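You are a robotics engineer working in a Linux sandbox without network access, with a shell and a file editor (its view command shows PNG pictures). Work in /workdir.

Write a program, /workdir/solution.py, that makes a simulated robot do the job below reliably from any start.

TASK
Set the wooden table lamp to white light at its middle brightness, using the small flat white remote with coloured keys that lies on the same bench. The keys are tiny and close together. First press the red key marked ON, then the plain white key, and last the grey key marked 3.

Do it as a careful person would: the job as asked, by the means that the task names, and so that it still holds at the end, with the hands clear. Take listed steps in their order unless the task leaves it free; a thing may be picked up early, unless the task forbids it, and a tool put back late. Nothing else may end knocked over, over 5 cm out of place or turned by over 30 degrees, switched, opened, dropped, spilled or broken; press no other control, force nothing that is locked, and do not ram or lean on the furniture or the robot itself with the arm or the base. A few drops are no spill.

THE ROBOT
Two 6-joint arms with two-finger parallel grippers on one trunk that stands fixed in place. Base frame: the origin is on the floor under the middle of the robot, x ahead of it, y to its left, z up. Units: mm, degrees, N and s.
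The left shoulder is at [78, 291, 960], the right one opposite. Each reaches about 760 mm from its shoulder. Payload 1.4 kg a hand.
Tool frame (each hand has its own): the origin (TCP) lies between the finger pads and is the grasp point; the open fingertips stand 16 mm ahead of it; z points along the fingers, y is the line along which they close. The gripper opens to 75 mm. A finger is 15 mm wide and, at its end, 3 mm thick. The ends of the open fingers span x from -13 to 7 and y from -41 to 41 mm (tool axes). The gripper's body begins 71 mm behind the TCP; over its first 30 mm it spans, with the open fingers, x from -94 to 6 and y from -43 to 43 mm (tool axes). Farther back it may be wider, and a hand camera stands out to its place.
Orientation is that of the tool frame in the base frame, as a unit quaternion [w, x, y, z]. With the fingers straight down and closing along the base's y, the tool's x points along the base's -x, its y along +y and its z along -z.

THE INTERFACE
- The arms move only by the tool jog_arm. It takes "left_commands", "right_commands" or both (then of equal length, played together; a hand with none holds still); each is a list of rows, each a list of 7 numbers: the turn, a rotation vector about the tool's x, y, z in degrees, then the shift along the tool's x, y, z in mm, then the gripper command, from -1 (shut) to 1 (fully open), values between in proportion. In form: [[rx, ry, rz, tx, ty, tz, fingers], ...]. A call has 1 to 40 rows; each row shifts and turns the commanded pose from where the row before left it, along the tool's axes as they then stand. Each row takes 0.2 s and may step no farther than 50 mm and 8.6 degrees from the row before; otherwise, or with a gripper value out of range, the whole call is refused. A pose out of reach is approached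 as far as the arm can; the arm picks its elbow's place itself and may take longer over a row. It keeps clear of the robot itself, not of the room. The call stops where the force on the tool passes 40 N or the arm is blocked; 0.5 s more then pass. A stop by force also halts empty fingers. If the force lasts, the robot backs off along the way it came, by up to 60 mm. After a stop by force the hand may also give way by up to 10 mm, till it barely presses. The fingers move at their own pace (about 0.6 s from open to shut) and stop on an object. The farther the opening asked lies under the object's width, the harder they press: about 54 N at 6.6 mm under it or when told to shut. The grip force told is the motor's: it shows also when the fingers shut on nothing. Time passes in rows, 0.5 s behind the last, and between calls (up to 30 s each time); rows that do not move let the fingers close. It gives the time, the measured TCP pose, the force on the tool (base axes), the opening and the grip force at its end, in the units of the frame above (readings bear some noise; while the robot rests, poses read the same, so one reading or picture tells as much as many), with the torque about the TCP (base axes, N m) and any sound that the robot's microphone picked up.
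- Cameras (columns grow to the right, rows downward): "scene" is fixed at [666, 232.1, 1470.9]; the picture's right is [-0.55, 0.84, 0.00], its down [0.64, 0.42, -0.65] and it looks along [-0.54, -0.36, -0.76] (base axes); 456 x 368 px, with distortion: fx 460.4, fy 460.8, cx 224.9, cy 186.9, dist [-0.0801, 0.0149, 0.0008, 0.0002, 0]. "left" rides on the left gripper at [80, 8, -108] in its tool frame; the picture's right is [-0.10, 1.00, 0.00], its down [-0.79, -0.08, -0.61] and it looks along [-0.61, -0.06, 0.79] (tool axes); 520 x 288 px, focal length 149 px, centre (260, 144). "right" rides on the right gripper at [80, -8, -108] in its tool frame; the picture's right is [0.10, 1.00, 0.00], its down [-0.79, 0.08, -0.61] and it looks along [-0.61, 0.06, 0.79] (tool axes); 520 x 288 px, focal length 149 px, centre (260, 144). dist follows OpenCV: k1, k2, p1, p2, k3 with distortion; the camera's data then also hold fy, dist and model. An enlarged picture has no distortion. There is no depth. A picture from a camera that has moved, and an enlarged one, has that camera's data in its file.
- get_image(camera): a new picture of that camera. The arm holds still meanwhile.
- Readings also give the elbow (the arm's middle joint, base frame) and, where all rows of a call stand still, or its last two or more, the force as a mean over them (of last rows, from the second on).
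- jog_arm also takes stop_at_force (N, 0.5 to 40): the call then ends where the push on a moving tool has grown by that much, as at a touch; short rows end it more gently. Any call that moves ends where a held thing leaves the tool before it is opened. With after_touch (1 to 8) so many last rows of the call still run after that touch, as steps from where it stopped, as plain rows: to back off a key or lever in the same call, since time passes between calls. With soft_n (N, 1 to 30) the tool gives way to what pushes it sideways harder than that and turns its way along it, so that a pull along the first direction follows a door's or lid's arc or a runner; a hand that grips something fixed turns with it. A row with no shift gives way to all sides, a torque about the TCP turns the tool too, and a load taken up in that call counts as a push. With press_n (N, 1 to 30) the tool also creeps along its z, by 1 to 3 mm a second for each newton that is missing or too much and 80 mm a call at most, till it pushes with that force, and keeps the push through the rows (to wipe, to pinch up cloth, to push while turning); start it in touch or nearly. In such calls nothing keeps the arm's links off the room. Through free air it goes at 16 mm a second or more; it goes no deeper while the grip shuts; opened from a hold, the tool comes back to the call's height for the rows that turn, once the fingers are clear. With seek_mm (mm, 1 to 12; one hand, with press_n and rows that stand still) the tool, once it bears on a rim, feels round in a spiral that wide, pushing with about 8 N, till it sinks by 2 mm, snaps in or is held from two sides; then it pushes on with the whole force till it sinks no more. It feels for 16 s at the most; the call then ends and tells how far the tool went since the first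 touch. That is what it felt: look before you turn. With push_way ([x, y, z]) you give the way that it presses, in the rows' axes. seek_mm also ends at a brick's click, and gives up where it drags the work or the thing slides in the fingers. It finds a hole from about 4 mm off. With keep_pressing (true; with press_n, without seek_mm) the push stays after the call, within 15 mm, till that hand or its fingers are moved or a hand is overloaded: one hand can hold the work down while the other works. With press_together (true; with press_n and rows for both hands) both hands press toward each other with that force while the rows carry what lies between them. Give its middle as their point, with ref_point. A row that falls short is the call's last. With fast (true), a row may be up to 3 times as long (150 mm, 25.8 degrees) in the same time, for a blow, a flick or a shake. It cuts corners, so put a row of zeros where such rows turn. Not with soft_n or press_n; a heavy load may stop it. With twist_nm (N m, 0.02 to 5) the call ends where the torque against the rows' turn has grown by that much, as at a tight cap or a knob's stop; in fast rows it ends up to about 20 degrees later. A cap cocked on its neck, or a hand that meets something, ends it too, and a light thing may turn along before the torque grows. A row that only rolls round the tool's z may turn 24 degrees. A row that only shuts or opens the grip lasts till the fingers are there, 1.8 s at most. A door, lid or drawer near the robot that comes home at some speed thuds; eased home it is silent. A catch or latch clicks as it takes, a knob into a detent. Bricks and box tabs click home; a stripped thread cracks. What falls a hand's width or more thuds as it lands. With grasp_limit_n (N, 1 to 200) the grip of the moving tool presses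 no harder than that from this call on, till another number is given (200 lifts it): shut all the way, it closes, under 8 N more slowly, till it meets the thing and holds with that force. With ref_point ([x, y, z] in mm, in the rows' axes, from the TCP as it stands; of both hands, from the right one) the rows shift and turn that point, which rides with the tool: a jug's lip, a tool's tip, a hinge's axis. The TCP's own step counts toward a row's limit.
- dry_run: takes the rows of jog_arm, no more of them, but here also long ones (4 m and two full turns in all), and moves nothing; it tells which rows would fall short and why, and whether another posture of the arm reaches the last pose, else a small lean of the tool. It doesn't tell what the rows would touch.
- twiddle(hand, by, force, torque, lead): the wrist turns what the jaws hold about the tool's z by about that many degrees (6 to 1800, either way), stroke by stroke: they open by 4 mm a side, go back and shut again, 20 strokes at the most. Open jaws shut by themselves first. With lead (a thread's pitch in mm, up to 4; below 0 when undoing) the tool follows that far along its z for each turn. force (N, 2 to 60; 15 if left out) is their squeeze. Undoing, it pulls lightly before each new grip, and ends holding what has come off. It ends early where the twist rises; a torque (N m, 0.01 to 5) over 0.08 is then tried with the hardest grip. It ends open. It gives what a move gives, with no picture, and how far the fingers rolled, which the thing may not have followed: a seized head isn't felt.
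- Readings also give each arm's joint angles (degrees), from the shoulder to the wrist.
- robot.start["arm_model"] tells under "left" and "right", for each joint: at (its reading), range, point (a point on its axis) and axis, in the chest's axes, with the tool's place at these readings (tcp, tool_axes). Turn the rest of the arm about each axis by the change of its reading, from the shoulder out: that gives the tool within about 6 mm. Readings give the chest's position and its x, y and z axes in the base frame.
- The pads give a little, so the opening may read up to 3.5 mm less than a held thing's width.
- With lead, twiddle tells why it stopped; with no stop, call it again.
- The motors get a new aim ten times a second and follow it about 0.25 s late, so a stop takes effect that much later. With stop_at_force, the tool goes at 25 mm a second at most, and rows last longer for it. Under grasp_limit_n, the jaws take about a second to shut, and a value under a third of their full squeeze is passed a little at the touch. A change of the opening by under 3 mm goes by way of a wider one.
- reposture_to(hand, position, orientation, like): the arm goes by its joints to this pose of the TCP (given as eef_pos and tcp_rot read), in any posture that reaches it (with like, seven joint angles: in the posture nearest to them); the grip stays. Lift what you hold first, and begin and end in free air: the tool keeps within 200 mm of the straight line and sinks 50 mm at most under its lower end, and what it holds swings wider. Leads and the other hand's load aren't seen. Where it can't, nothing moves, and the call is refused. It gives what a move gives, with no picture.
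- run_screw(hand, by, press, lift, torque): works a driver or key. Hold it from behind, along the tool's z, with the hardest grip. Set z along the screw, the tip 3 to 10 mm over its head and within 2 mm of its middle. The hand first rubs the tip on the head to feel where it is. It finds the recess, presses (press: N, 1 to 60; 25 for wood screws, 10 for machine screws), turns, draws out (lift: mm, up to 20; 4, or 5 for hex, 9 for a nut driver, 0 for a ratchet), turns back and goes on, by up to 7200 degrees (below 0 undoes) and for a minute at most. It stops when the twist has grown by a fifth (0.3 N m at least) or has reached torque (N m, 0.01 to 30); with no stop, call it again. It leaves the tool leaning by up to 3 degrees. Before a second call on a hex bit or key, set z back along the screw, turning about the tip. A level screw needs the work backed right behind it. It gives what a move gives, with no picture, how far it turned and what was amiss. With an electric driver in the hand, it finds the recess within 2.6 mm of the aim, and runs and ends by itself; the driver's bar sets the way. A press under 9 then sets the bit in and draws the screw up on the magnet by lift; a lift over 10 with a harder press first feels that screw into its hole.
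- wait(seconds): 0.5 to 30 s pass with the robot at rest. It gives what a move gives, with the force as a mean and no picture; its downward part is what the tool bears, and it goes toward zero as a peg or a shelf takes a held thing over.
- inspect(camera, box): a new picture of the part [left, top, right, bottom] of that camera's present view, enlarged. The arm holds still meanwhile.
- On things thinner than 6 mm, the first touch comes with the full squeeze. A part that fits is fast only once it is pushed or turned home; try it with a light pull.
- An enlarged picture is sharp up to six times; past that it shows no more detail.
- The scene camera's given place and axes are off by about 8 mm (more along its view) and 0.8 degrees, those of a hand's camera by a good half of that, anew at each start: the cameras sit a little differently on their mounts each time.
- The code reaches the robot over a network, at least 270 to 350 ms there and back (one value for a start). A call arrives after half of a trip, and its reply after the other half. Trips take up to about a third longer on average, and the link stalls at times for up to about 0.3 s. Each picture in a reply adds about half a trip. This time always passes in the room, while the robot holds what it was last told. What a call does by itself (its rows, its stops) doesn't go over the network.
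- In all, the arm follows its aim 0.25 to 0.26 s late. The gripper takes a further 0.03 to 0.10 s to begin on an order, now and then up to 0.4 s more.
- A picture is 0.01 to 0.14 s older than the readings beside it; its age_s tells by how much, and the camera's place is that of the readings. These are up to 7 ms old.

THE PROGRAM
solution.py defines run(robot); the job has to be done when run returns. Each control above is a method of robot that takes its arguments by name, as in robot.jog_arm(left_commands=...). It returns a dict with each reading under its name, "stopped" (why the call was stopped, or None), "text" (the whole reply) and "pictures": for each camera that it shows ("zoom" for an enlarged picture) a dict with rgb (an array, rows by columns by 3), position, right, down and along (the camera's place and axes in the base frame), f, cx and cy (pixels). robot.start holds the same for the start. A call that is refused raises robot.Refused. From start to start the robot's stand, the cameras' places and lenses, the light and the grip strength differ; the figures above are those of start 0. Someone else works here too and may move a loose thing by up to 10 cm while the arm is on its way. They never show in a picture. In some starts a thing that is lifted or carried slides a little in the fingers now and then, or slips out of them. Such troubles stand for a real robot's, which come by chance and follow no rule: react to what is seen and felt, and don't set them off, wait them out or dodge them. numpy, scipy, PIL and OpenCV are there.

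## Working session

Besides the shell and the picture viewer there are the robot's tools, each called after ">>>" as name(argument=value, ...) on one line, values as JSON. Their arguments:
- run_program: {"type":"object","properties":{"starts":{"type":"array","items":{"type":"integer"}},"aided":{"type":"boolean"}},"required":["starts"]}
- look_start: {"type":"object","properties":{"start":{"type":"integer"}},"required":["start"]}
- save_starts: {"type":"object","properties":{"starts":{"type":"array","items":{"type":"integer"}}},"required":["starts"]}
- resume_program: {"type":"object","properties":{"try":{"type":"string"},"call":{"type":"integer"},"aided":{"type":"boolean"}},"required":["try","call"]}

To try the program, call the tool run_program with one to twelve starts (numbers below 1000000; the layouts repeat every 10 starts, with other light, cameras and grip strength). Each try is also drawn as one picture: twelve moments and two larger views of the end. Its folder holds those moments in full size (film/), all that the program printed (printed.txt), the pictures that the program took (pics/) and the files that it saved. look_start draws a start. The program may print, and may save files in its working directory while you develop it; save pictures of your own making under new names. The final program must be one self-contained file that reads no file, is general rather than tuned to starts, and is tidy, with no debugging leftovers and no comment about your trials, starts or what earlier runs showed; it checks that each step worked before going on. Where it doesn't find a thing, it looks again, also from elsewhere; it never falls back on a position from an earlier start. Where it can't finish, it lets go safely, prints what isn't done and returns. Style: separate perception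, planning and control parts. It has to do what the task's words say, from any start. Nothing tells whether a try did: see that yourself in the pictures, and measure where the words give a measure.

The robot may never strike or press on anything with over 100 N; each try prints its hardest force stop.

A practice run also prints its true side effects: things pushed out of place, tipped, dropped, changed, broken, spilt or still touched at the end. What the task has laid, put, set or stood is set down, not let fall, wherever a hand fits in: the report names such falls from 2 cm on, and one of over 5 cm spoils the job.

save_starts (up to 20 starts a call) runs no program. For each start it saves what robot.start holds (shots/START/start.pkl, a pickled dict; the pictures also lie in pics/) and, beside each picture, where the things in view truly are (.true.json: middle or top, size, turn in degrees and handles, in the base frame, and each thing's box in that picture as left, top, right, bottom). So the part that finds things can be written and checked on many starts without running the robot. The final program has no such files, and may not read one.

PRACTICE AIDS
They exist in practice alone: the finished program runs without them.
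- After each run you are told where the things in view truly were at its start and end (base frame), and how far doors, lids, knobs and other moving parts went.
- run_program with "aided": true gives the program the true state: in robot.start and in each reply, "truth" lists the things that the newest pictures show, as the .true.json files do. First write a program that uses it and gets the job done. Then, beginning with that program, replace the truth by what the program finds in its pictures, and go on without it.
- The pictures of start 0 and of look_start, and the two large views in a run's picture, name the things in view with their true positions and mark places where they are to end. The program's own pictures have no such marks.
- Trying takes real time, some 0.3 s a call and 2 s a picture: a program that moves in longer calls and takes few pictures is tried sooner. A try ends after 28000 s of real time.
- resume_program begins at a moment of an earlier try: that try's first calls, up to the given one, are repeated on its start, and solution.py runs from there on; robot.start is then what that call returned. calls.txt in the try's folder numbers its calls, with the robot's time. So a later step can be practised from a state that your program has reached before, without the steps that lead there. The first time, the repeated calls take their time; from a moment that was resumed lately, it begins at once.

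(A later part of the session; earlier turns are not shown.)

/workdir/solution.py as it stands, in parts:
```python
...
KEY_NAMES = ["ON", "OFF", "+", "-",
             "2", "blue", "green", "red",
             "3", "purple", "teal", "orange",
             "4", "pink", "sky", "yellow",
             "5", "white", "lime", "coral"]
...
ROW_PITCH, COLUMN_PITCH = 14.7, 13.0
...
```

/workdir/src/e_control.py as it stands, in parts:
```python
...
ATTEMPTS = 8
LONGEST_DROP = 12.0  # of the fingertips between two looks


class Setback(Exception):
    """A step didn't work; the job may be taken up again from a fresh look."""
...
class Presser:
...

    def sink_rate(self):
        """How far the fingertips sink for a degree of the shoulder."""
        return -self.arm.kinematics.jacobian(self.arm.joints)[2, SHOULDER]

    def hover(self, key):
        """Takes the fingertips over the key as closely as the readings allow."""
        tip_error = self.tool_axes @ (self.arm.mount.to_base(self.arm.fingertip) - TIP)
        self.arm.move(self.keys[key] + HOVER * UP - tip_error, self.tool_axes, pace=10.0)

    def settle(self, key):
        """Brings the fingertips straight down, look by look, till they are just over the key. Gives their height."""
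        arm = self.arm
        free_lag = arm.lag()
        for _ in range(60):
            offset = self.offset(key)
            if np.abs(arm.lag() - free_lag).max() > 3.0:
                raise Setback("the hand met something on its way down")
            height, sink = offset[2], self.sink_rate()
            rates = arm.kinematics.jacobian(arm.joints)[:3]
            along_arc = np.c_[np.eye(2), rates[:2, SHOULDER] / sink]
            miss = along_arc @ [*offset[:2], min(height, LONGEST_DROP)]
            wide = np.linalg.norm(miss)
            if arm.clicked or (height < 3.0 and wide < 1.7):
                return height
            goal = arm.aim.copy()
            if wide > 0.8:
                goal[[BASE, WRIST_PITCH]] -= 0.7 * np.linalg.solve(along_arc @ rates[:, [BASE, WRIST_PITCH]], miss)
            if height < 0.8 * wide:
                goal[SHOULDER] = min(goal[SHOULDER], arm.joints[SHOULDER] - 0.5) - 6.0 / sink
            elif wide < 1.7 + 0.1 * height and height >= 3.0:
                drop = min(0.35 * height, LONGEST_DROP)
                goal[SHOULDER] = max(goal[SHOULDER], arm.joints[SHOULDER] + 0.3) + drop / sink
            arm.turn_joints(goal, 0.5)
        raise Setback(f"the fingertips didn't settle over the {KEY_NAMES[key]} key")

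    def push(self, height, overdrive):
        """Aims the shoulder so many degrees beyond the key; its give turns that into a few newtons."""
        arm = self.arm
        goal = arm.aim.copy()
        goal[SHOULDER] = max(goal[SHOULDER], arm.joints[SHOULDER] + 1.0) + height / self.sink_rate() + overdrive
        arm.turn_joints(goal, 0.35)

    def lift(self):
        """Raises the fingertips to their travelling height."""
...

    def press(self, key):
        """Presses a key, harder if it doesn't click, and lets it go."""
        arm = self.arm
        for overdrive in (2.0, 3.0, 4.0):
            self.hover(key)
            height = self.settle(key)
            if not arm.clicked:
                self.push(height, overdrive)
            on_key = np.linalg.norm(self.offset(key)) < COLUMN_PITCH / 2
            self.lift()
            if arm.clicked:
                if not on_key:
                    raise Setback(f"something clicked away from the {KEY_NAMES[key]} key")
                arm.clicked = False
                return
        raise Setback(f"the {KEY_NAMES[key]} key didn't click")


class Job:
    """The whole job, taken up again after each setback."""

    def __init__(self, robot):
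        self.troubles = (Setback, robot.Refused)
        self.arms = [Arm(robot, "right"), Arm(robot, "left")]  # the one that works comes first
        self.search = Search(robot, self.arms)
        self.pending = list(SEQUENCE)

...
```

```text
truly, at the end (base frame, mm): lamp remote on key middle [446.0, 3.0, 828.0], slid to -0.0 (shut 0.0, open 1.0); lamp remote white key middle [387.0, 16.0, 828.0], slid to -0.0 (shut 0.0, open 1.0); lamp remote level three key middle [417.0, 3.0, 828.0], slid to -0.0 (shut 0.0, open 1.0); table number three stand middle [500.0, 301.0, 933.0], turned 87.0 degrees; table number four stand middle [500.0, 391.0, 931.0], turned 85.0 degrees; table number two stand middle [495.0, 213.0, 933.0], turned 85.0 degrees; oak beam offcut middle [511.0, 254.0, 856.0], turned 90.0 degrees; table number one stand middle [476.0, 106.0, 931.0], turned 81.0 degrees; table lamp middle [515.0, -128.0, 1123.0], turned 91.0 degrees; lamp remote coral key middle [387.0, 42.0, 828.0], slid to -0.0 (shut 0.0, open 1.0); table number nine stand middle [421.0, 608.0, 857.0], turned 83.0 degrees; lamp remote yellow key middle [401.0, 42.0, 828.0], slid to -0.0 (shut 0.0, open 1.0); lamp remote lime key middle [387.0, 29.0, 828.0], slid to -0.0 (shut 0.0, open 1.0); lamp remote orange key middle [416.0, 42.0, 828.0], slid to -0.0 (shut 0.0, open 1.0); lamp remote sky key middle [402.0, 29.0, 828.0], slid to -0.0 (shut 0.0, open 1.0); lamp remote red key middle [431.0, 42.0, 828.0], slid to -0.0 (shut 0.0, open 1.0)
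truly, parts that move: lamp remote on key slides from 0 (shut) to 1 (open) mm: -0 at the start, -0 to 1.2 on the way, -0 at the end; lamp remote white key slides from 0 (shut) to 1 (open) mm: -0 at the start, -0 to 1.2 on the way, -0 at the end; lamp remote level three key slides from 0 (shut) to 1 (open) mm: -0 at the start, -0 to 1.2 on the way, -0 at the end; lamp remote level five key slides from 0 (shut) to 1 (open) mm: -0 at the start, -0 to -0 on the way, -0 at the end; lamp remote level four key slides from 0 (shut) to 1 (open) mm: -0 at the start, -0 to -0 on the way, -0 at the end; lamp remote level two key slides from 0 (shut) to 1 (open) mm: -0 at the start, -0 to -0 on the way, -0 at the end; lamp remote off key slides from 0 (shut) to 1 (open) mm: -0 at the start, -0 to -0 on the way, -0 at the end; lamp remote lime key slides from 0 (shut) to 1 (open) mm: -0 at the start, -0 to -0 on the way, -0 at the end
Pressed ON.
Pressed white.
Pressed 3.

start 9777: the program ran to its end; ended at 133 s after 102 calls; force stops 0; side effects: none; picture: runs/014_start9777/film.png
truly, at the start (base frame, mm): lamp remote on key middle [496.0, 50.0, 828.0], slid to -0.0 (shut 0.0, open 1.0); lamp remote white key middle [437.0, 63.0, 828.0], slid to -0.0 (shut 0.0, open 1.0); lamp remote level three key middle [466.0, 50.0, 828.0], slid to -0.0 (shut 0.0, open 1.0); table number one stand middle [526.0, 156.0, 931.0], turned 81.0 degrees; table number two stand middle [545.0, 263.0, 933.0], turned 85.0 degrees; lamp remote pink key middle [452.0, 63.0, 828.0], slid to -0.0 (shut 0.0, open 1.0); lamp remote level five key middle [437.0, 50.0, 828.0], slid to -0.0 (shut 0.0, open 1.0); lamp remote middle [460.0, 70.0, 823.0], turned -90.0 degrees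; lamp remote purple key middle [466.0, 63.0, 828.0], slid to -0.0 (shut 0.0, open 1.0); lamp remote level four key middle [452.0, 50.0, 828.0], slid to -0.0 (shut 0.0, open 1.0); table number three stand middle [550.0, 351.0, 933.0], turned 87.0 degrees; lamp remote blue key middle [481.0, 63.0, 828.0], slid to -0.0 (shut 0.0, open 1.0); lamp remote bright key middle [496.0, 76.0, 828.0], slid to -0.0 (shut 0.0, open 1.0); oak beam offcut middle [561.0, 304.0, 856.0], turned 90.0 degrees; lamp remote level two key middle [481.0, 50.0, 828.0], slid to -0.0 (shut 0.0, open 1.0); lamp remote off key middle [496.0, 63.0, 828.0], slid to -0.0 (shut 0.0, open 1.0)
truly, at the end (base frame, mm): lamp remote on key middle [498.0, 54.0, 828.0], slid to -0.0 (shut 0.0, open 1.0); lamp remote white key middle [438.0, 66.0, 828.0], slid to -0.0 (shut 0.0, open 1.0); lamp remote level three key middle [468.0, 54.0, 828.0], slid to -0.0 (shut 0.0, open 1.0); table number three stand middle [550.0, 351.0, 933.0], turned 87.0 degrees; table number two stand middle [545.0, 263.0, 933.0], turned 85.0 degrees; table number four stand middle [550.0, 441.0, 931.0], turned 85.0 degrees; table number one stand middle [526.0, 156.0, 931.0], turned 81.0 degrees; oak beam offcut middle [561.0, 304.0, 856.0], turned 90.0 degrees; lamp remote coral key middle [438.0, 92.0, 828.0], slid to -0.0 (shut 0.0, open 1.0); lamp remote yellow key middle [453.0, 93.0, 828.0], slid to -0.0 (shut 0.0, open 1.0); lamp remote lime key middle [438.0, 79.0, 828.0], slid to -0.0 (shut 0.0, open 1.0); lamp remote orange key middle [468.0, 93.0, 828.0], slid to -0.0 (shut 0.0, open 1.0); lamp remote sky key middle [453.0, 80.0, 828.0], slid to -0.0 (shut 0.0, open 1.0); lamp remote teal key middle [468.0, 80.0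, 828.0], slid to -0.0 (shut 0.0, open 1.0); lamp remote red key middle [482.0, 93.0, 828.0], slid to -0.0 (shut 0.0, open 1.0); lamp remote pink key middle [453.0, 67.0, 828.0], slid to -0.0 (shut 0.0, open 1.0)
truly, parts that move: lamp remote on key slides from 0 (shut) to 1 (open) mm: -0 at the start, -0 to 1.2 on the way, -0 at the end; lamp remote white key slides from 0 (shut) to 1 (open) mm: -0 at the start, -0 to 0.6 on the way, -0 at the end; lamp remote level three key slides from 0 (shut) to 1 (open) mm: -0 at the start, -0 to 1.2 on the way, -0 at the end; lamp remote pink key slides from 0 (shut) to 1 (open) mm: -0 at the start, -0 to -0 on the way, -0 at the end; lamp remote level five key slides from 0 (shut) to 1 (open) mm: -0 at the start, -0 to -0 on the way, -0 at the end; lamp remote purple key slides from 0 (shut) to 1 (open) mm: -0 at the start, -0 to -0 on the way, -0 at the end; lamp remote level four key slides from 0 (shut) to 1 (open) mm: -0 at the start, -0 to -0 on the way, -0 at the end; lamp remote blue key slides from 0 (shut) to 1 (open) mm: -0 at the start, -0 to -0 on the way, -0 at the end
Pressed ON.
Pressed white.
Pressed 3.

start 10888: the program ran to its end; ended at 159 s after 129 calls; force stops 0; side effects: none; picture: runs/014_start10888/film.png
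truly, at the start (base frame, mm): lamp remote white key middle [437.0, 13.0, 828.0], slid to -0.0 (shut 0.0, open 1.0); lamp remote level three key middle [466.0, 0.0, 828.0], slid to -0.0 (shut 0.0, open 1.0); table number one stand middle [526.0, 106.0, 931.0], turned 81.0 degrees; lamp remote level five key middle [437.0, 0.0, 828.0], slid to -0.0 (shut 0.0, open 1.0); lamp remote level four key middle [452.0, 0.0, 828.0], slid to -0.0 (shut 0.0, open 1.0); lamp remote pink key middle [452.0, 13.0, 828.0], slid to -0.0 (shut 0.0, open 1.0); table number two stand middle [545.0, 213.0, 933.0], turned 85.0 degrees; lamp remote middle [460.0, 20.0, 823.0], turned -90.0 degrees; lamp remote purple key middle [466.0, 13.0, 828.0], slid to -0.0 (shut 0.0, open 1.0); lamp remote level two key middle [481.0, 0.0, 828.0], slid to -0.0 (shut 0.0, open 1.0); lamp remote blue key middle [481.0, 13.0, 828.0], slid to -0.0 (shut 0.0, open 1.0); table number three stand middle [550.0, 301.0, 933.0], turned 87.0 degrees; oak beam offcut middle [561.0, 254.0, 856.0], turned 90.0 degrees; table lamp middle [565.0, -128.0, 1123.0], turned 91.0 degrees; table number four stand middle [550.0, 391.0, 931.0], turned 85.0 degrees
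truly, at the end (base frame, mm): lamp remote white key middle [437.0, 15.0, 828.0], slid to -0.0 (shut 0.0, open 1.0); lamp remote level three key middle [467.0, 3.0, 828.0], slid to -0.0 (shut 0.0, open 1.0); table number three stand middle [550.0, 301.0, 933.0], turned 87.0 degrees; table number four stand middle [550.0, 391.0, 931.0], turned 85.0 degrees; table number two stand middle [545.0, 213.0, 933.0], turned 85.0 degrees; oak beam offcut middle [561.0, 254.0, 856.0], turned 90.0 degrees; table number one stand middle [526.0, 106.0, 931.0], turned 81.0 degrees; table lamp middle [565.0, -128.0, 1123.0], turned 91.0 degrees; lamp remote coral key middle [437.0, 41.0, 828.0], slid to -0.0 (shut 0.0, open 1.0); table number nine stand middle [471.0, 608.0, 857.0], turned 83.0 degrees; lamp remote yellow key middle [452.0, 42.0, 828.0], slid to -0.0 (shut 0.0, open 1.0); lamp remote lime key middle [437.0, 28.0, 828.0], slid to -0.0 (shut 0.0, open 1.0); lamp remote orange key middle [467.0, 42.0, 828.0], slid to -0.0 (shut 0.0, open 1.0); lamp remote sky key middle [452.0, 29.0, 828.0], slid to -0.0 (shut 0.0, open 1.0); lamp remote red key middle [482.0, 42.0, 828.0], slid to -0.0 (shut 0.0, open 1.0); lamp remote teal key middle [467.0, 29.0, 828.0], slid to -0.0 (shut 0.0, open 1.0)
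truly, parts that move: lamp remote white key slides from 0 (shut) to 1 (open) mm: -0 at the start, -0 to 1.2 on the way, -0 at the end; lamp remote level three key slides from 0 (shut) to 1 (open) mm: -0 at the start, -0 to 1.2 on the way, -0 at the end; lamp remote level five key slides from 0 (shut) to 1 (open) mm: -0 at the start, -0 to -0 on the way, -0 at the end; lamp remote level four key slides from 0 (shut) to 1 (open) mm: -0 at the start, -0 to -0 on the way, -0 at the end; lamp remote pink key slides from 0 (shut) to 1 (open) mm: -0 at the start, -0 to -0 on the way, -0 at the end; lamp remote purple key slides from 0 (shut) to 1 (open) mm: -0 at the start, -0 to -0 on the way, -0 at the end; lamp remote level two key slides from 0 (shut) to 1 (open) mm: -0 at the start, -0 to -0 on the way, -0 at the end; lamp remote blue key slides from 0 (shut) to 1 (open) mm: -0 at the start, -0 to -0 on the way, -0 at the end
Pressed ON.
Pressed white.
Pressed 3.

start 11999: the program ran to its end; ended at 138 s after 106 calls; force stops 0; side effects: none; picture: runs/014_start11999/film.png
truly, at the start (base frame, mm): lamp remote on key middle [446.0, 0.0, 828.0], slid to -0.0 (shut 0.0, open 1.0); lamp remote white key middle [387.0, 13.0, 828.0], slid to -0.0 (shut 0.0, open 1.0); lamp remote level three key middle [416.0, 0.0, 828.0], slid to -0.0 (shut 0.0, open 1.0); table number one stand middle [476.0, 106.0, 931.0], turned 81.0 degrees; lamp remote coral key middle [387.0, 39.0, 828.0], slid to -0.0 (shut 0.0, open 1.0); table number two stand middle [495.0, 213.0, 933.0], turned 85.0 degrees; lamp remote yellow key middle [402.0, 39.0, 828.0], slid to -0.0 (shut 0.0, open 1.0); lamp remote lime key middle [387.0, 26.0, 828.0], slid to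 -0.0 (shut 0.0, open 1.0); lamp remote sky key middle [402.0, 26.0, 828.0], slid to -0.0 (shut 0.0, open 1.0); lamp remote orange key middle [416.0, 39.0, 828.0], slid to -0.0 (shut 0.0, open 1.0); lamp remote teal key middle [416.0, 26.0, 828.0], slid to -0.0 (shut 0.0, open 1.0); lamp remote pink key middle [402.0, 13.0, 828.0], slid to -0.0 (shut 0.0, open 1.0); lamp remote red key middle [431.0, 39.0, 828.0], slid to -0.0 (shut 0.0, open 1.0); lamp remote level five key middle [387.0, 0.0, 828.0], slid to -0.0 (shut 0.0, open 1.0); lamp remote middle [410.0, 20.0, 823.0], turned -90.0 degrees; lamp remote purple key middle [416.0, 13.0, 828.0], slid to -0.0 (shut 0.0, open 1.0)
truly, at the end (base frame, mm): lamp remote on key middle [447.0, 3.0, 828.0], slid to -0.0 (shut 0.0, open 1.0); lamp remote white key middle [387.0, 15.0, 828.0], slid to -0.0 (shut 0.0, open 1.0); lamp remote level three key middle [417.0, 3.0, 828.0], slid to -0.0 (shut 0.0, open 1.0); lamp plug middle [398.0, -450.0, 882.0], turned 90.0 degrees; table number three stand middle [500.0, 301.0, 933.0], turned 87.0 degrees; table number four stand middle [500.0, 391.0, 931.0], turned 85.0 degrees; table number two stand middle [495.0, 213.0, 933.0], turned 85.0 degrees; oak beam offcut middle [511.0, 254.0, 856.0], turned 90.0 degrees; table lamp middle [515.0, -128.0, 1123.0], turned 91.0 degrees; table number one stand middle [476.0, 106.0, 931.0], turned 81.0 degrees; lamp remote coral key middle [387.0, 41.0, 828.0], slid to -0.0 (shut 0.0, open 1.0); table number nine stand middle [421.0, 608.0, 857.0], turned 83.0 degrees; lamp remote yellow key middle [402.0, 42.0, 828.0], slid to -0.0 (shut 0.0, open 1.0); lamp remote lime key middle [387.0, 28.0, 828.0], slid to -0.0 (shut 0.0,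 open 1.0); lamp remote orange key middle [416.0, 42.0, 828.0], slid to -0.0 (shut 0.0, open 1.0); lamp remote sky key middle [402.0, 29.0, 828.0], slid to -0.0 (shut 0.0, open 1.0)
truly, parts that move: lamp remote on key slides from 0 (shut) to 1 (open) mm: -0 at the start, -0 to 1.2 on the way, -0 at the end; lamp remote white key slides from 0 (shut) to 1 (open) mm: -0 at the start, -0 to 0.8 on the way, -0 at the end; lamp remote level three key slides from 0 (shut) to 1 (open) mm: -0 at the start, -0 to 1.2 on the way, -0 at the end; lamp remote coral key slides from 0 (shut) to 1 (open) mm: -0 at the start, -0 to -0 on the way, -0 at the end; lamp remote yellow key slides from 0 (shut) to 1 (open) mm: -0 at the start, -0 to -0 on the way, -0 at the end; lamp remote lime key slides from 0 (shut) to 1 (open) mm: -0 at the start, -0 to -0 on the way, -0 at the end; lamp remote sky key slides from 0 (shut) to 1 (open) mm: -0 at the start, -0 to -0 on the way, -0 at the end; lamp remote orange key slides from 0 (shut) to 1 (open) mm: -0 at the start, -0 to -0 on the way, -0 at the end
Pressed ON.
Pressed white.
Pressed 3.

start 123456: the program ran to its end; ended at 131 s after 103 calls; force stops 0; side effects: none; picture: runs/014_start123456/film.png
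truly, at the start (base frame, mm): lamp remote on key middle [446.0, 0.0, 828.0], slid to -0.0 (shut 0.0, open 1.0); lamp remote white key middle [387.0, 13.0, 828.0], slid to -0.0 (shut 0.0, open 1.0); lamp remote level three key middle [416.0, 0.0, 828.0], slid to -0.0 (shut 0.0, open 1.0); table number one stand middle [476.0, 106.0, 931.0], turned 81.0 degrees; lamp remote coral key middle [387.0, 39.0, 828.0], slid to -0.0 (shut 0.0, open 1.0); lamp remote lime key middle [387.0, 26.0, 828.0], slid to -0.0 (shut 0.0, open 1.0); lamp remote sky key middle [402.0, 26.0, 828.0], slid to -0.0 (shut 0.0, open 1.0); table number two stand middle [495.0, 213.0, 933.0], turned 85.0 degrees; lamp remote pink key middle [402.0, 13.0, 828.0], slid to -0.0 (shut 0.0, open 1.0); lamp remote teal key middle [416.0, 26.0, 828.0], slid to -0.0 (shut 0.0, open 1.0); lamp remote level five key middle [387.0, 0.0, 828.0], slid to -0.0 (shut 0.0, open 1.0); lamp remote middle [410.0, 20.0, 823.0], turned -90.0 degrees; lamp remote purple key middle [416.0, 13.0, 828.0], slid to -0.0 (shut 0.0, open 1.0); lamp remote level four key middle [402.0, 0.0, 828.0], slid to -0.0 (shut 0.0, open 1.0); lamp remote green key middle [431.0, 26.0, 828.0], slid to -0.0 (shut 0.0, open 1.0); lamp remote blue key middle [431.0, 13.0, 828.0], slid to -0.0 (shut 0.0, open 1.0)
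truly, at the end (base frame, mm): lamp remote on key middle [447.0, 3.0, 828.0], slid to -0.0 (shut 0.0, open 1.0); lamp remote white key middle [387.0, 15.0, 828.0], slid to -0.0 (shut 0.0, open 1.0); lamp remote level three key middle [417.0, 2.0, 828.0], slid to -0.0 (shut 0.0, open 1.0); lamp plug middle [398.0, -450.0, 882.0], turned 90.0 degrees; table number three stand middle [500.0, 301.0, 933.0], turned 87.0 degrees; table number four stand middle [500.0, 391.0, 931.0], turned 85.0 degrees; table number two stand middle [495.0, 213.0, 933.0], turned 85.0 degrees; oak beam offcut middle [511.0, 254.0, 856.0], turned 90.0 degrees; table number one stand middle [476.0, 106.0, 931.0], turned 81.0 degrees; table lamp middle [515.0, -128.0, 1123.0], turned 91.0 degrees; lamp remote coral key middle [387.0, 41.0, 828.0], slid to -0.0 (shut 0.0, open 1.0); table number nine stand middle [421.0, 608.0, 857.0], turned 83.0 degrees; lamp remote yellow key middle [402.0, 41.0, 828.0], slid to -0.0 (shut 0.0, open 1.0); lamp remote lime key middle [387.0, 28.0, 828.0], slid to -0.0 (shut 0.0, open 1.0); lamp remote orange key middle [417.0, 41.0, 828.0], slid to -0.0 (shut 0.0, open 1.0); lamp remote sky key middle [402.0, 28.0, 828.0], slid to -0.0 (shut 0.0, open 1.0)
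truly, parts that move: lamp remote on key slides from 0 (shut) to 1 (open) mm: -0 at the start, -0 to 1.2 on the way, -0 at the end; lamp remote white key slides from 0 (shut) to 1 (open) mm: -0 at the start, -0 to 1.2 on the way, -0 at the end; lamp remote level three key slides from 0 (shut) to 1 (open) mm: -0 at the start, -0 to 1.2 on the way, -0 at the end; lamp remote coral key slides from 0 (shut) to 1 (open) mm: -0 at the start, -0 to -0 on the way, -0 at the end; lamp remote lime key slides from 0 (shut) to 1 (open) mm: -0 at the start, -0 to -0 on the way, -0 at the end; lamp remote sky key slides from 0 (shut) to 1 (open) mm: -0 at the start, -0 to -0 on the way, -0 at the end; lamp remote pink key slides from 0 (shut) to 1 (open) mm: -0 at the start, -0 to -0 on the way, -0 at the end; lamp remote teal key slides from 0 (shut) to 1 (open) mm: -0 at the start, -0 to -0 on the way, -0 at the end
Pressed ON.
Pressed white.
Pressed 3.

start 654321: the program ran to its end; ended at 131 s after 105 calls; force stops 0; side effects: none; picture: runs/014_start654321/film.png
truly, at the start (base frame, mm): lamp remote on key middle [496.0, 51.0, 828.0], slid to -0.0 (shut 0.0, open 1.0); lamp remote white key middle [437.0, 64.0, 828.0], slid to -0.0 (shut 0.0, open 1.0); lamp remote level three key middle [466.0, 51.0, 828.0], slid to -0.0 (shut 0.0, open 1.0); lamp remote coral key middle [437.0, 90.0, 828.0], slid to -0.0 (shut 0.0, open 1.0); lamp remote lime key middle [437.0, 77.0, 828.0], slid to -0.0 (shut 0.0, open 1.0); lamp remote yellow key middle [452.0, 90.0, 828.0], slid to -0.0 (shut 0.0, open 1.0); table number one stand middle [526.0, 156.0, 931.0], turned 81.0 degrees; lamp remote sky key middle [452.0, 77.0, 828.0], slid to -0.0 (shut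 0.0, open 1.0); lamp remote level five key middle [437.0, 51.0, 828.0], slid to -0.0 (shut 0.0, open 1.0); lamp remote pink key middle [452.0, 64.0, 828.0], slid to -0.0 (shut 0.0, open 1.0); lamp remote orange key middle [466.0, 90.0, 828.0], slid to -0.0 (shut 0.0, open 1.0); lamp remote teal key middle [466.0, 77.0, 828.0], slid to -0.0 (shut 0.0, open 1.0); lamp remote level four key middle [452.0, 51.0, 828.0], slid to -0.0 (shut 0.0, open 1.0); lamp remote middle [460.0, 70.0, 823.0], turned -90.0 degrees; lamp remote purple key middle [466.0, 64.0, 828.0], slid to -0.0 (shut 0.0, open 1.0); lamp remote red key middle [481.0, 90.0, 828.0], slid to -0.0 (shut 0.0, open 1.0)
truly, at the end (base frame, mm): lamp remote on key middle [498.0, 54.0, 828.0], slid to -0.0 (shut 0.0, open 1.0); lamp remote white key middle [438.0, 66.0, 828.0], slid to -0.0 (shut 0.0, open 1.0); lamp remote level three key middle [468.0, 54.0, 828.0], slid to -0.0 (shut 0.0, open 1.0); table number two stand middle [545.0, 264.0, 933.0], turned 85.0 degrees; table number three stand middle [550.0, 351.0, 933.0], turned 87.0 degrees; table number one stand middle [526.0, 156.0, 931.0], turned 81.0 degrees; table number four stand middle [550.0, 442.0, 931.0], turned 85.0 degrees; oak beam offcut middle [561.0, 304.0, 856.0], turned 90.0 degrees; lamp remote coral key middle [438.0, 92.0, 828.0], slid to -0.0 (shut 0.0, open 1.0); lamp remote yellow key middle [453.0, 92.0, 828.0], slid to -0.0 (shut 0.0, open 1.0); lamp remote lime key middle [438.0, 79.0, 828.0], slid to -0.0 (shut 0.0, open 1.0); lamp remote orange key middle [467.0, 93.0, 828.0], slid to -0.0 (shut 0.0, open 1.0); lamp remote sky key middle [453.0, 79.0, 828.0], slid to -0.0 (shut 0.0, open 1.0); lamp remote teal key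 middle [468.0, 80.0, 828.0], slid to -0.0 (shut 0.0, open 1.0); lamp remote red key middle [482.0, 93.0, 828.0], slid to -0.0 (shut 0.0, open 1.0); lamp remote pink key middle [453.0, 66.0, 828.0], slid to -0.0 (shut 0.0, open 1.0)
truly, parts that move: lamp remote on key slides from 0 (shut) to 1 (open) mm: -0 at the start, -0 to 1.2 on the way, -0 at the end; lamp remote white key slides from 0 (shut) to 1 (open) mm: -0 at the start, -0 to 1.2 on the way, -0 at the end; lamp remote level three key slides from 0 (shut) to 1 (open) mm: -0 at the start, -0 to 1.2 on the way, -0 at the end; lamp remote coral key slides from 0 (shut) to 1 (open) mm: -0 at the start, -0 to -0 on the way, -0 at the end; lamp remote lime key slides from 0 (shut) to 1 (open) mm: -0 at the start, -0 to -0 on the way, -0 at the end; lamp remote yellow key slides from 0 (shut) to 1 (open) mm: -0 at the start, -0 to -0 on the way, -0 at the end; lamp remote sky key slides from 0 (shut) to 1 (open) mm: -0 at the start, -0 to -0 on the way, -0 at the end; lamp remote level five key slides from 0 (shut) to 1 (open) mm: -0 at the start, -0 to -0 on the way, -0 at the end
Pressed ON.
Pressed white.
Pressed 3.
```

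```bash
cd /workdir && python3 - <<'E'
p='src/e_control.py';s=open(p).read()
s=s.replace('''    def sink_rate(self):''','''    def has_clicked(self, key, offset):
        """Whether the key has clicked. offset: how the fingertips stood from it at that time."""
        if self.arm.clicked and np.linalg.norm(offset) > COLUMN_PITCH / 2:
            raise Setback(f"something clicked away from the {KEY_NAMES[key]} key")
        return self.arm.clicked

    def sink_rate(self):''')
s=s.replace("            if arm.clicked or (height < 3.0 and wide < 1.7):\n","            if self.has_clicked(key, offset) or (height < PUSH_HEIGHT and wide < AIM_TOLERANCE):\n")
s=s.replace("elif wide < 1.7 + 0.1 * height and height >= 3.0:","elif wide < AIM_TOLERANCE + 0.1 * height and height >= PUSH_HEIGHT:")
s=s.replace("LONGEST_DROP = 12.0  # of the fingertips between two looks\n","LONGEST_DROP = 12.0  # of the fingertips between two looks\nPUSH_HEIGHT = 4.0  # over the key, from which it is pushed without another look\nAIM_TOLERANCE = 1.7\n")
old=s[s.index('    def press(self, key):'):s.index('class Job:')]
s=s.replace(old,'''    def press(self, key):
        """Presses a key right down, harder if it doesn't click, and lets it go."""
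        for overdrive in (2.0, 3.0, 4.0):
            self.hover(key)
            self.push(self.settle(key), overdrive)
            offset = self.offset(key)
            self.lift()
            if self.has_clicked(key, offset):
                self.arm.clicked = False
                return
        raise Setback(f"the {KEY_NAMES[key]} key didn't click")


''')
open(p,'w').write(s)
E
cat src/[a-e]_*.py > solution.py; sed -n '/    def offset/,/^class Job/p' solution.py; md5sum solution.py
```

```text
    def offset(self, key):
        """Looks how the fingertips stand from the top of the key, in base axes."""
        sighting = self.sight()
        return sighting.level_axes @ (sighting.in_remote(self.arm.fingertip) - KEY_PLACES[key] - KEY_TOP * UP)

    def has_clicked(self, key, offset):
        """Whether the key has clicked. offset: how the fingertips stood from it at that time."""
        if self.arm.clicked and np.linalg.norm(offset) > COLUMN_PITCH / 2:
            raise Setback(f"something clicked away from the {KEY_NAMES[key]} key")
        return self.arm.clicked

    def sink_rate(self):
        """How far the fingertips sink for a degree of the shoulder."""
        return -self.arm.kinematics.jacobian(self.arm.joints)[2, SHOULDER]

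    def hover(self, key):
        """Takes the fingertips over the key as closely as the readings allow."""
        tip_error = self.tool_axes @ (self.arm.mount.to_base(self.arm.fingertip) - TIP)
        self.arm.move(self.keys[key] + HOVER * UP - tip_error, self.tool_axes, pace=10.0)

    def settle(self, key):
        """Brings the fingertips straight down, look by look, till they are just over the key. Gives their height."""
        arm = self.arm
        free_lag = arm.lag()
        for _ in range(60):
            offset = self.offset(key)
            if np.abs(arm.lag() - free_lag).max() > 3.0:
                raise Setback("the hand met something on its way down")
            height, sink = offset[2], self.sink_rate()
            rates = arm.kinematics.jacobian(arm.joints)[:3]
            along_arc = np.c_[np.eye(2), rates[:2, SHOULDER] / sink]
            miss = along_arc @ [*offset[:2], min(height, LONGEST_DROP)]
            wide = np.linalg.norm(miss)
            if self.has_clicked(key, offset) or (height < PUSH_HEIGHT and wide < AIM_TOLERANCE):
                return height
            goal = arm.aim.copy()
            if wide > 0.8:
                goal[[BASE, WRIST_PITCH]] -= 0.7 * np.linalg.solve(along_arc @ rates[:, [BASE, WRIST_PITCH]], miss)
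            if height < 0.8 * wide:
                goal[SHOULDER] = min(goal[SHOULDER], arm.joints[SHOULDER] - 0.5) - 6.0 / sink
            elif wide < AIM_TOLERANCE + 0.1 * height and height >= PUSH_HEIGHT:
                drop = min(0.35 * height, LONGEST_DROP)
                goal[SHOULDER] = max(goal[SHOULDER], arm.joints[SHOULDER] + 0.3) + drop / sink
            arm.turn_joints(goal, 0.5)
        raise Setback(f"the fingertips didn't settle over the {KEY_NAMES[key]} key")

    def push(self, height, overdrive):
        """Aims the shoulder so many degrees beyond the key; its give turns that into a few newtons."""
        arm = self.arm
        goal = arm.aim.copy()
        goal[SHOULDER] = max(goal[SHOULDER], arm.joints[SHOULDER] + 1.0) + height / self.sink_rate() + overdrive
        arm.turn_joints(goal, 0.35)

    def lift(self):
        """Raises the fingertips to their travelling height."""
        arm = self.arm
        rise = HOVER - (arm.tip[2] - self.keys[:, 2].mean())
        if rise > 0.3 * HOVER:
            goal = arm.aim.copy()
            goal[SHOULDER] = arm.joints[SHOULDER] - 0.7 - rise / self.sink_rate()
            arm.turn_joints(goal, 1.5)

    def press(self, key):
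        """Presses a key right down, harder if it doesn't click, and lets it go."""
        for overdrive in (2.0, 3.0, 4.0):
            self.hover(key)
            self.push(self.settle(key), overdrive)
            offset = self.offset(key)
            self.lift()
            if self.has_clicked(key, offset):
                self.arm.clicked = False
                return
        raise Setback(f"the {KEY_NAMES[key]} key didn't click")


class Job:
f406dc9280a7a18d40dcc982664e2928  solution.py
```

>>> run_program(starts=[20470,31581,42692,53703,64814,75925,86036,97147,108258,219369,320477,431584])

```text
start 20470: the program ran to its end; ended at 144 s after 107 calls; force stops 0; side effects: none; picture: runs/015_start20470/film.png
truly, at the start (base frame, mm): table number one stand middle [476.0, 106.0, 931.0], turned 81.0 degrees; table number two stand middle [495.0, 213.0, 933.0], turned 85.0 degrees; lamp remote middle [410.0, 20.0, 823.0], turned -90.0 degrees; table number three stand middle [500.0, 301.0, 933.0], turned 87.0 degrees; oak beam offcut middle [511.0, 254.0, 856.0], turned 90.0 degrees; table lamp middle [515.0, -127.0, 1123.0], turned 91.0 degrees; table number four stand middle [500.0, 392.0, 931.0], turned 85.0 degrees; lamp plug middle [398.0, -450.0, 882.0], turned 90.0 degrees
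truly, at the end (base frame, mm): lamp remote white key middle [388.0, 16.0, 828.0], slid to -0.0 (shut 0.0, open 1.0); lamp remote level three key middle [418.0, 4.0, 828.0], slid to -0.0 (shut 0.0, open 1.0); lamp plug middle [398.0, -450.0, 882.0], turned 90.0 degrees; table number three stand middle [500.0, 301.0, 933.0], turned 87.0 degrees; table number four stand middle [500.0, 392.0, 931.0], turned 85.0 degrees; table number two stand middle [495.0, 213.0, 933.0], turned 85.0 degrees; oak beam offcut middle [511.0, 254.0, 856.0], turned 90.0 degrees; table lamp middle [515.0, -127.0, 1123.0], turned 91.0 degrees; table number one stand middle [476.0, 106.0, 931.0], turned 81.0 degrees; table number nine stand middle [421.0, 608.0, 857.0], turned 83.0 degrees; lamp remote coral key middle [388.0, 42.0, 828.0], slid to -0.0 (shut 0.0, open 1.0); lamp remote yellow key middle [403.0, 42.0, 828.0], slid to -0.0 (shut 0.0, open 1.0); lamp remote lime key middle [388.0, 29.0, 828.0], slid to -0.0 (shut 0.0, open 1.0); lamp remote orange key middle [417.0, 43.0, 828.0], slid to -0.0 (shut 0.0, open 1.0); lamp remote sky key middle [403.0, 29.0, 828.0], slid to -0.0 (shut 0.0, open 1.0); lamp remote red key middle [432.0, 43.0, 828.0], slid to -0.0 (shut 0.0, open 1.0)
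truly, parts that move: lamp remote on key slides from 0 (shut) to 1 (open) mm: -0 at the start, -0 to 1.2 on the way, -0 at the end; lamp remote white key slides from 0 (shut) to 1 (open) mm: -0 at the start, -0 to 1.2 on the way, -0 at the end; lamp remote level three key slides from 0 (shut) to 1 (open) mm: -0 at the start, -0 to 1.2 on the way, -0 at the end; lamp remote level five key slides from 0 (shut) to 1 (open) mm: -0 at the start, -0 to -0 on the way, -0 at the end; lamp remote lime key slides from 0 (shut) to 1 (open) mm: -0 at the start, -0 to -0 on the way, -0 at the end; lamp remote coral key slides from 0 (shut) to 1 (open) mm: -0 at the start, -0 to -0 on the way, -0 at the end; lamp remote level four key slides from 0 (shut) to 1 (open) mm: -0 at the start, -0 to -0 on the way, -0 at the end; lamp remote pink key slides from 0 (shut) to 1 (open) mm: -0 at the start, -0 to -0 on the way, -0 at the end
Pressed ON.
Pressed white.
Pressed 3.

start 31581: the program ran to its end; ended at 132 s after 97 calls; force stops 0; side effects: none; picture: runs/015_start31581/film.png
truly, at the start (base frame, mm): table number one stand middle [526.0, 156.0, 931.0], turned 81.0 degrees; lamp remote middle [460.0, 70.0, 823.0], turned -90.0 degrees; table number two stand middle [545.0, 264.0, 933.0], turned 85.0 degrees; table lamp middle [565.0, -77.0, 1123.0], turned 91.0 degrees; oak beam offcut middle [561.0, 304.0, 856.0], turned 90.0 degrees; table number three stand middle [550.0, 351.0, 933.0], turned 87.0 degrees; table number four stand middle [550.0, 442.0, 931.0], turned 85.0 degrees; lamp plug middle [448.0, -400.0, 882.0], turned 90.0 degrees
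truly, at the end (base frame, mm): lamp remote on key middle [497.0, 53.0, 828.0], slid to -0.0 (shut 0.0, open 1.0); lamp remote white key middle [438.0, 66.0, 828.0], slid to -0.0 (shut 0.0, open 1.0); lamp remote level three key middle [468.0, 53.0, 828.0], slid to -0.0 (shut 0.0, open 1.0); lamp plug middle [448.0, -400.0, 882.0], turned 90.0 degrees; table number two stand middle [545.0, 264.0, 933.0], turned 85.0 degrees; table number three stand middle [550.0, 351.0, 933.0], turned 87.0 degrees; table number one stand middle [526.0, 156.0, 931.0], turned 81.0 degrees; table number four stand middle [550.0, 442.0, 931.0], turned 85.0 degrees; oak beam offcut middle [561.0, 304.0, 856.0], turned 90.0 degrees; lamp remote coral key middle [438.0, 92.0, 828.0], slid to -0.0 (shut 0.0, open 1.0); lamp remote yellow key middle [453.0, 92.0, 828.0], slid to -0.0 (shut 0.0, open 1.0); lamp remote lime key middle [438.0, 79.0, 828.0], slid to -0.0 (shut 0.0, open 1.0); lamp remote orange key middle [467.0, 92.0, 828.0], slid to -0.0 (shut 0.0, open 1.0); lamp remote sky key middle [453.0, 79.0, 828.0], slid to -0.0 (shut 0.0, open 1.0); lamp remote teal key middle [468.0, 79.0, 828.0], slid to -0.0 (shut 0.0, open 1.0); lamp remote red key middle [482.0, 92.0, 828.0], slid to -0.0 (shut 0.0, open 1.0)
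truly, parts that move: lamp remote on key slides from 0 (shut) to 1 (open) mm: -0 at the start, -0 to 1.2 on the way, -0 at the end; lamp remote white key slides from 0 (shut) to 1 (open) mm: -0 at the start, -0 to 1.2 on the way, -0 at the end; lamp remote level three key slides from 0 (shut) to 1 (open) mm: -0 at the start, -0 to 1.2 on the way, -0 at the end; lamp remote level five key slides from 0 (shut) to 1 (open) mm: -0 at the start, -0 to -0 on the way, -0 at the end; lamp remote lime key slides from 0 (shut) to 1 (open) mm: -0 at the start, -0 to -0 on the way, -0 at the end; lamp remote coral key slides from 0 (shut) to 1 (open) mm: -0 at the start, -0 to -0 on the way, -0 at the end; lamp remote pink key slides from 0 (shut) to 1 (open) mm: -0 at the start, -0 to -0 on the way, -0 at the end; lamp remote level four key slides from 0 (shut) to 1 (open) mm: -0 at the start, -0 to -0 on the way, -0 at the end
Pressed ON.
Pressed white.
Pressed 3.

start 42692: the program ran to its end; ended at 136 s after 103 calls; force stops 0; side effects: none; picture: runs/015_start42692/film.png
truly, at the start (base frame, mm): lamp remote on key middle [496.0, 1.0, 828.0], slid to -0.0 (shut 0.0, open 1.0); lamp remote white key middle [437.0, 14.0, 828.0], slid to -0.0 (shut 0.0, open 1.0); lamp remote level three key middle [466.0, 1.0, 828.0], slid to -0.0 (shut 0.0, open 1.0); table number one stand middle [526.0, 106.0, 931.0], turned 81.0 degrees; lamp remote coral key middle [437.0, 40.0, 828.0], slid to -0.0 (shut 0.0, open 1.0); lamp remote lime key middle [437.0, 27.0, 828.0], slid to -0.0 (shut 0.0, open 1.0); lamp remote yellow key middle [452.0, 40.0, 828.0], slid to -0.0 (shut 0.0, open 1.0); lamp remote sky key middle [452.0, 27.0, 828.0], slid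 to -0.0 (shut 0.0, open 1.0); lamp remote orange key middle [466.0, 40.0, 828.0], slid to -0.0 (shut 0.0, open 1.0); lamp remote level five key middle [437.0, 1.0, 828.0], slid to -0.0 (shut 0.0, open 1.0); lamp remote pink key middle [452.0, 14.0, 828.0], slid to -0.0 (shut 0.0, open 1.0); lamp remote teal key middle [466.0, 27.0, 828.0], slid to -0.0 (shut 0.0, open 1.0); lamp remote middle [460.0, 20.0, 823.0], turned -90.0 degrees; lamp remote level four key middle [452.0, 1.0, 828.0], slid to -0.0 (shut 0.0, open 1.0); lamp remote red key middle [481.0, 40.0, 828.0], slid to -0.0 (shut 0.0, open 1.0); lamp remote purple key middle [466.0, 14.0, 828.0], slid to -0.0 (shut 0.0, open 1.0)
truly, at the end (base frame, mm): lamp remote on key middle [497.0, 3.0, 828.0], slid to -0.0 (shut 0.0, open 1.0); lamp remote white key middle [438.0, 16.0, 828.0], slid to -0.0 (shut 0.0, open 1.0); lamp remote level three key middle [468.0, 3.0, 828.0], slid to -0.0 (shut 0.0, open 1.0); table number three stand middle [550.0, 301.0, 933.0], turned 87.0 degrees; table number four stand middle [550.0, 392.0, 931.0], turned 85.0 degrees; table number two stand middle [545.0, 214.0, 933.0], turned 85.0 degrees; oak beam offcut middle [561.0, 254.0, 856.0], turned 90.0 degrees; table number one stand middle [526.0, 106.0, 931.0], turned 81.0 degrees; table lamp middle [565.0, -127.0, 1123.0], turned 91.0 degrees; lamp remote coral key middle [438.0, 42.0, 828.0], slid to -0.0 (shut 0.0, open 1.0); lamp remote yellow key middle [452.0, 42.0, 828.0], slid to -0.0 (shut 0.0, open 1.0); lamp remote lime key middle [438.0, 29.0, 828.0], slid to -0.0 (shut 0.0, open 1.0); table number nine stand middle [471.0, 608.0, 857.0], turned 83.0 degrees; lamp remote orange key middle [467.0, 42.0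, 828.0], slid to -0.0 (shut 0.0, open 1.0); lamp remote sky key middle [453.0, 29.0, 828.0], slid to -0.0 (shut 0.0, open 1.0); lamp remote red key middle [482.0, 42.0, 828.0], slid to -0.0 (shut 0.0, open 1.0)
truly, parts that move: lamp remote on key slides from 0 (shut) to 1 (open) mm: -0 at the start, -0 to 1.2 on the way, -0 at the end; lamp remote white key slides from 0 (shut) to 1 (open) mm: -0 at the start, -0 to 1.2 on the way, -0 at the end; lamp remote level three key slides from 0 (shut) to 1 (open) mm: -0 at the start, -0 to 1.2 on the way, -0 at the end; lamp remote coral key slides from 0 (shut) to 1 (open) mm: -0 at the start, -0 to -0 on the way, -0 at the end; lamp remote lime key slides from 0 (shut) to 1 (open) mm: -0 at the start, -0 to -0 on the way, -0 at the end; lamp remote yellow key slides from 0 (shut) to 1 (open) mm: -0 at the start, -0 to -0 on the way, -0 at the end; lamp remote sky key slides from 0 (shut) to 1 (open) mm: -0 at the start, -0 to -0 on the way, -0 at the end; lamp remote orange key slides from 0 (shut) to 1 (open) mm: -0 at the start, -0 to -0 on the way, -0 at the end
Pressed ON.
Pressed white.
Pressed 3.

start 53703: the program ran to its end; ended at 141 s after 105 calls; force stops 0; side effects: none; picture: runs/015_start53703/film.png
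truly, at the start (base frame, mm): lamp remote on key middle [446.0, 1.0, 828.0], slid to -0.0 (shut 0.0, open 1.0); lamp remote white key middle [387.0, 14.0, 828.0], slid to -0.0 (shut 0.0, open 1.0); lamp remote level three key middle [416.0, 1.0, 828.0], slid to -0.0 (shut 0.0, open 1.0); table number one stand middle [476.0, 106.0, 931.0], turned 81.0 degrees; table number two stand middle [495.0, 213.0, 933.0], turned 85.0 degrees; lamp remote coral key middle [387.0, 40.0, 828.0], slid to -0.0 (shut 0.0, open 1.0); lamp remote yellow key middle [402.0, 40.0, 828.0], slid to -0.0 (shut 0.0, open 1.0); lamp remote lime key middle [387.0, 27.0, 828.0], slid to -0.0 (shut 0.0, open 1.0); lamp remote sky key middle [402.0, 27.0, 828.0], slid to -0.0 (shut 0.0, open 1.0); lamp remote orange key middle [416.0, 40.0, 828.0], slid to -0.0 (shut 0.0, open 1.0); lamp remote level five key middle [387.0, 1.0, 828.0], slid to -0.0 (shut 0.0, open 1.0); lamp remote pink key middle [402.0, 14.0, 828.0], slid to -0.0 (shut 0.0, open 1.0); lamp remote teal key middle [416.0, 27.0, 828.0], slid to -0.0 (shut 0.0, open 1.0); lamp remote red key middle [431.0, 40.0, 828.0], slid to -0.0 (shut 0.0, open 1.0); lamp remote middle [410.0, 20.0, 823.0], turned -90.0 degrees; lamp remote level four key middle [402.0, 1.0, 828.0], slid to -0.0 (shut 0.0, open 1.0)
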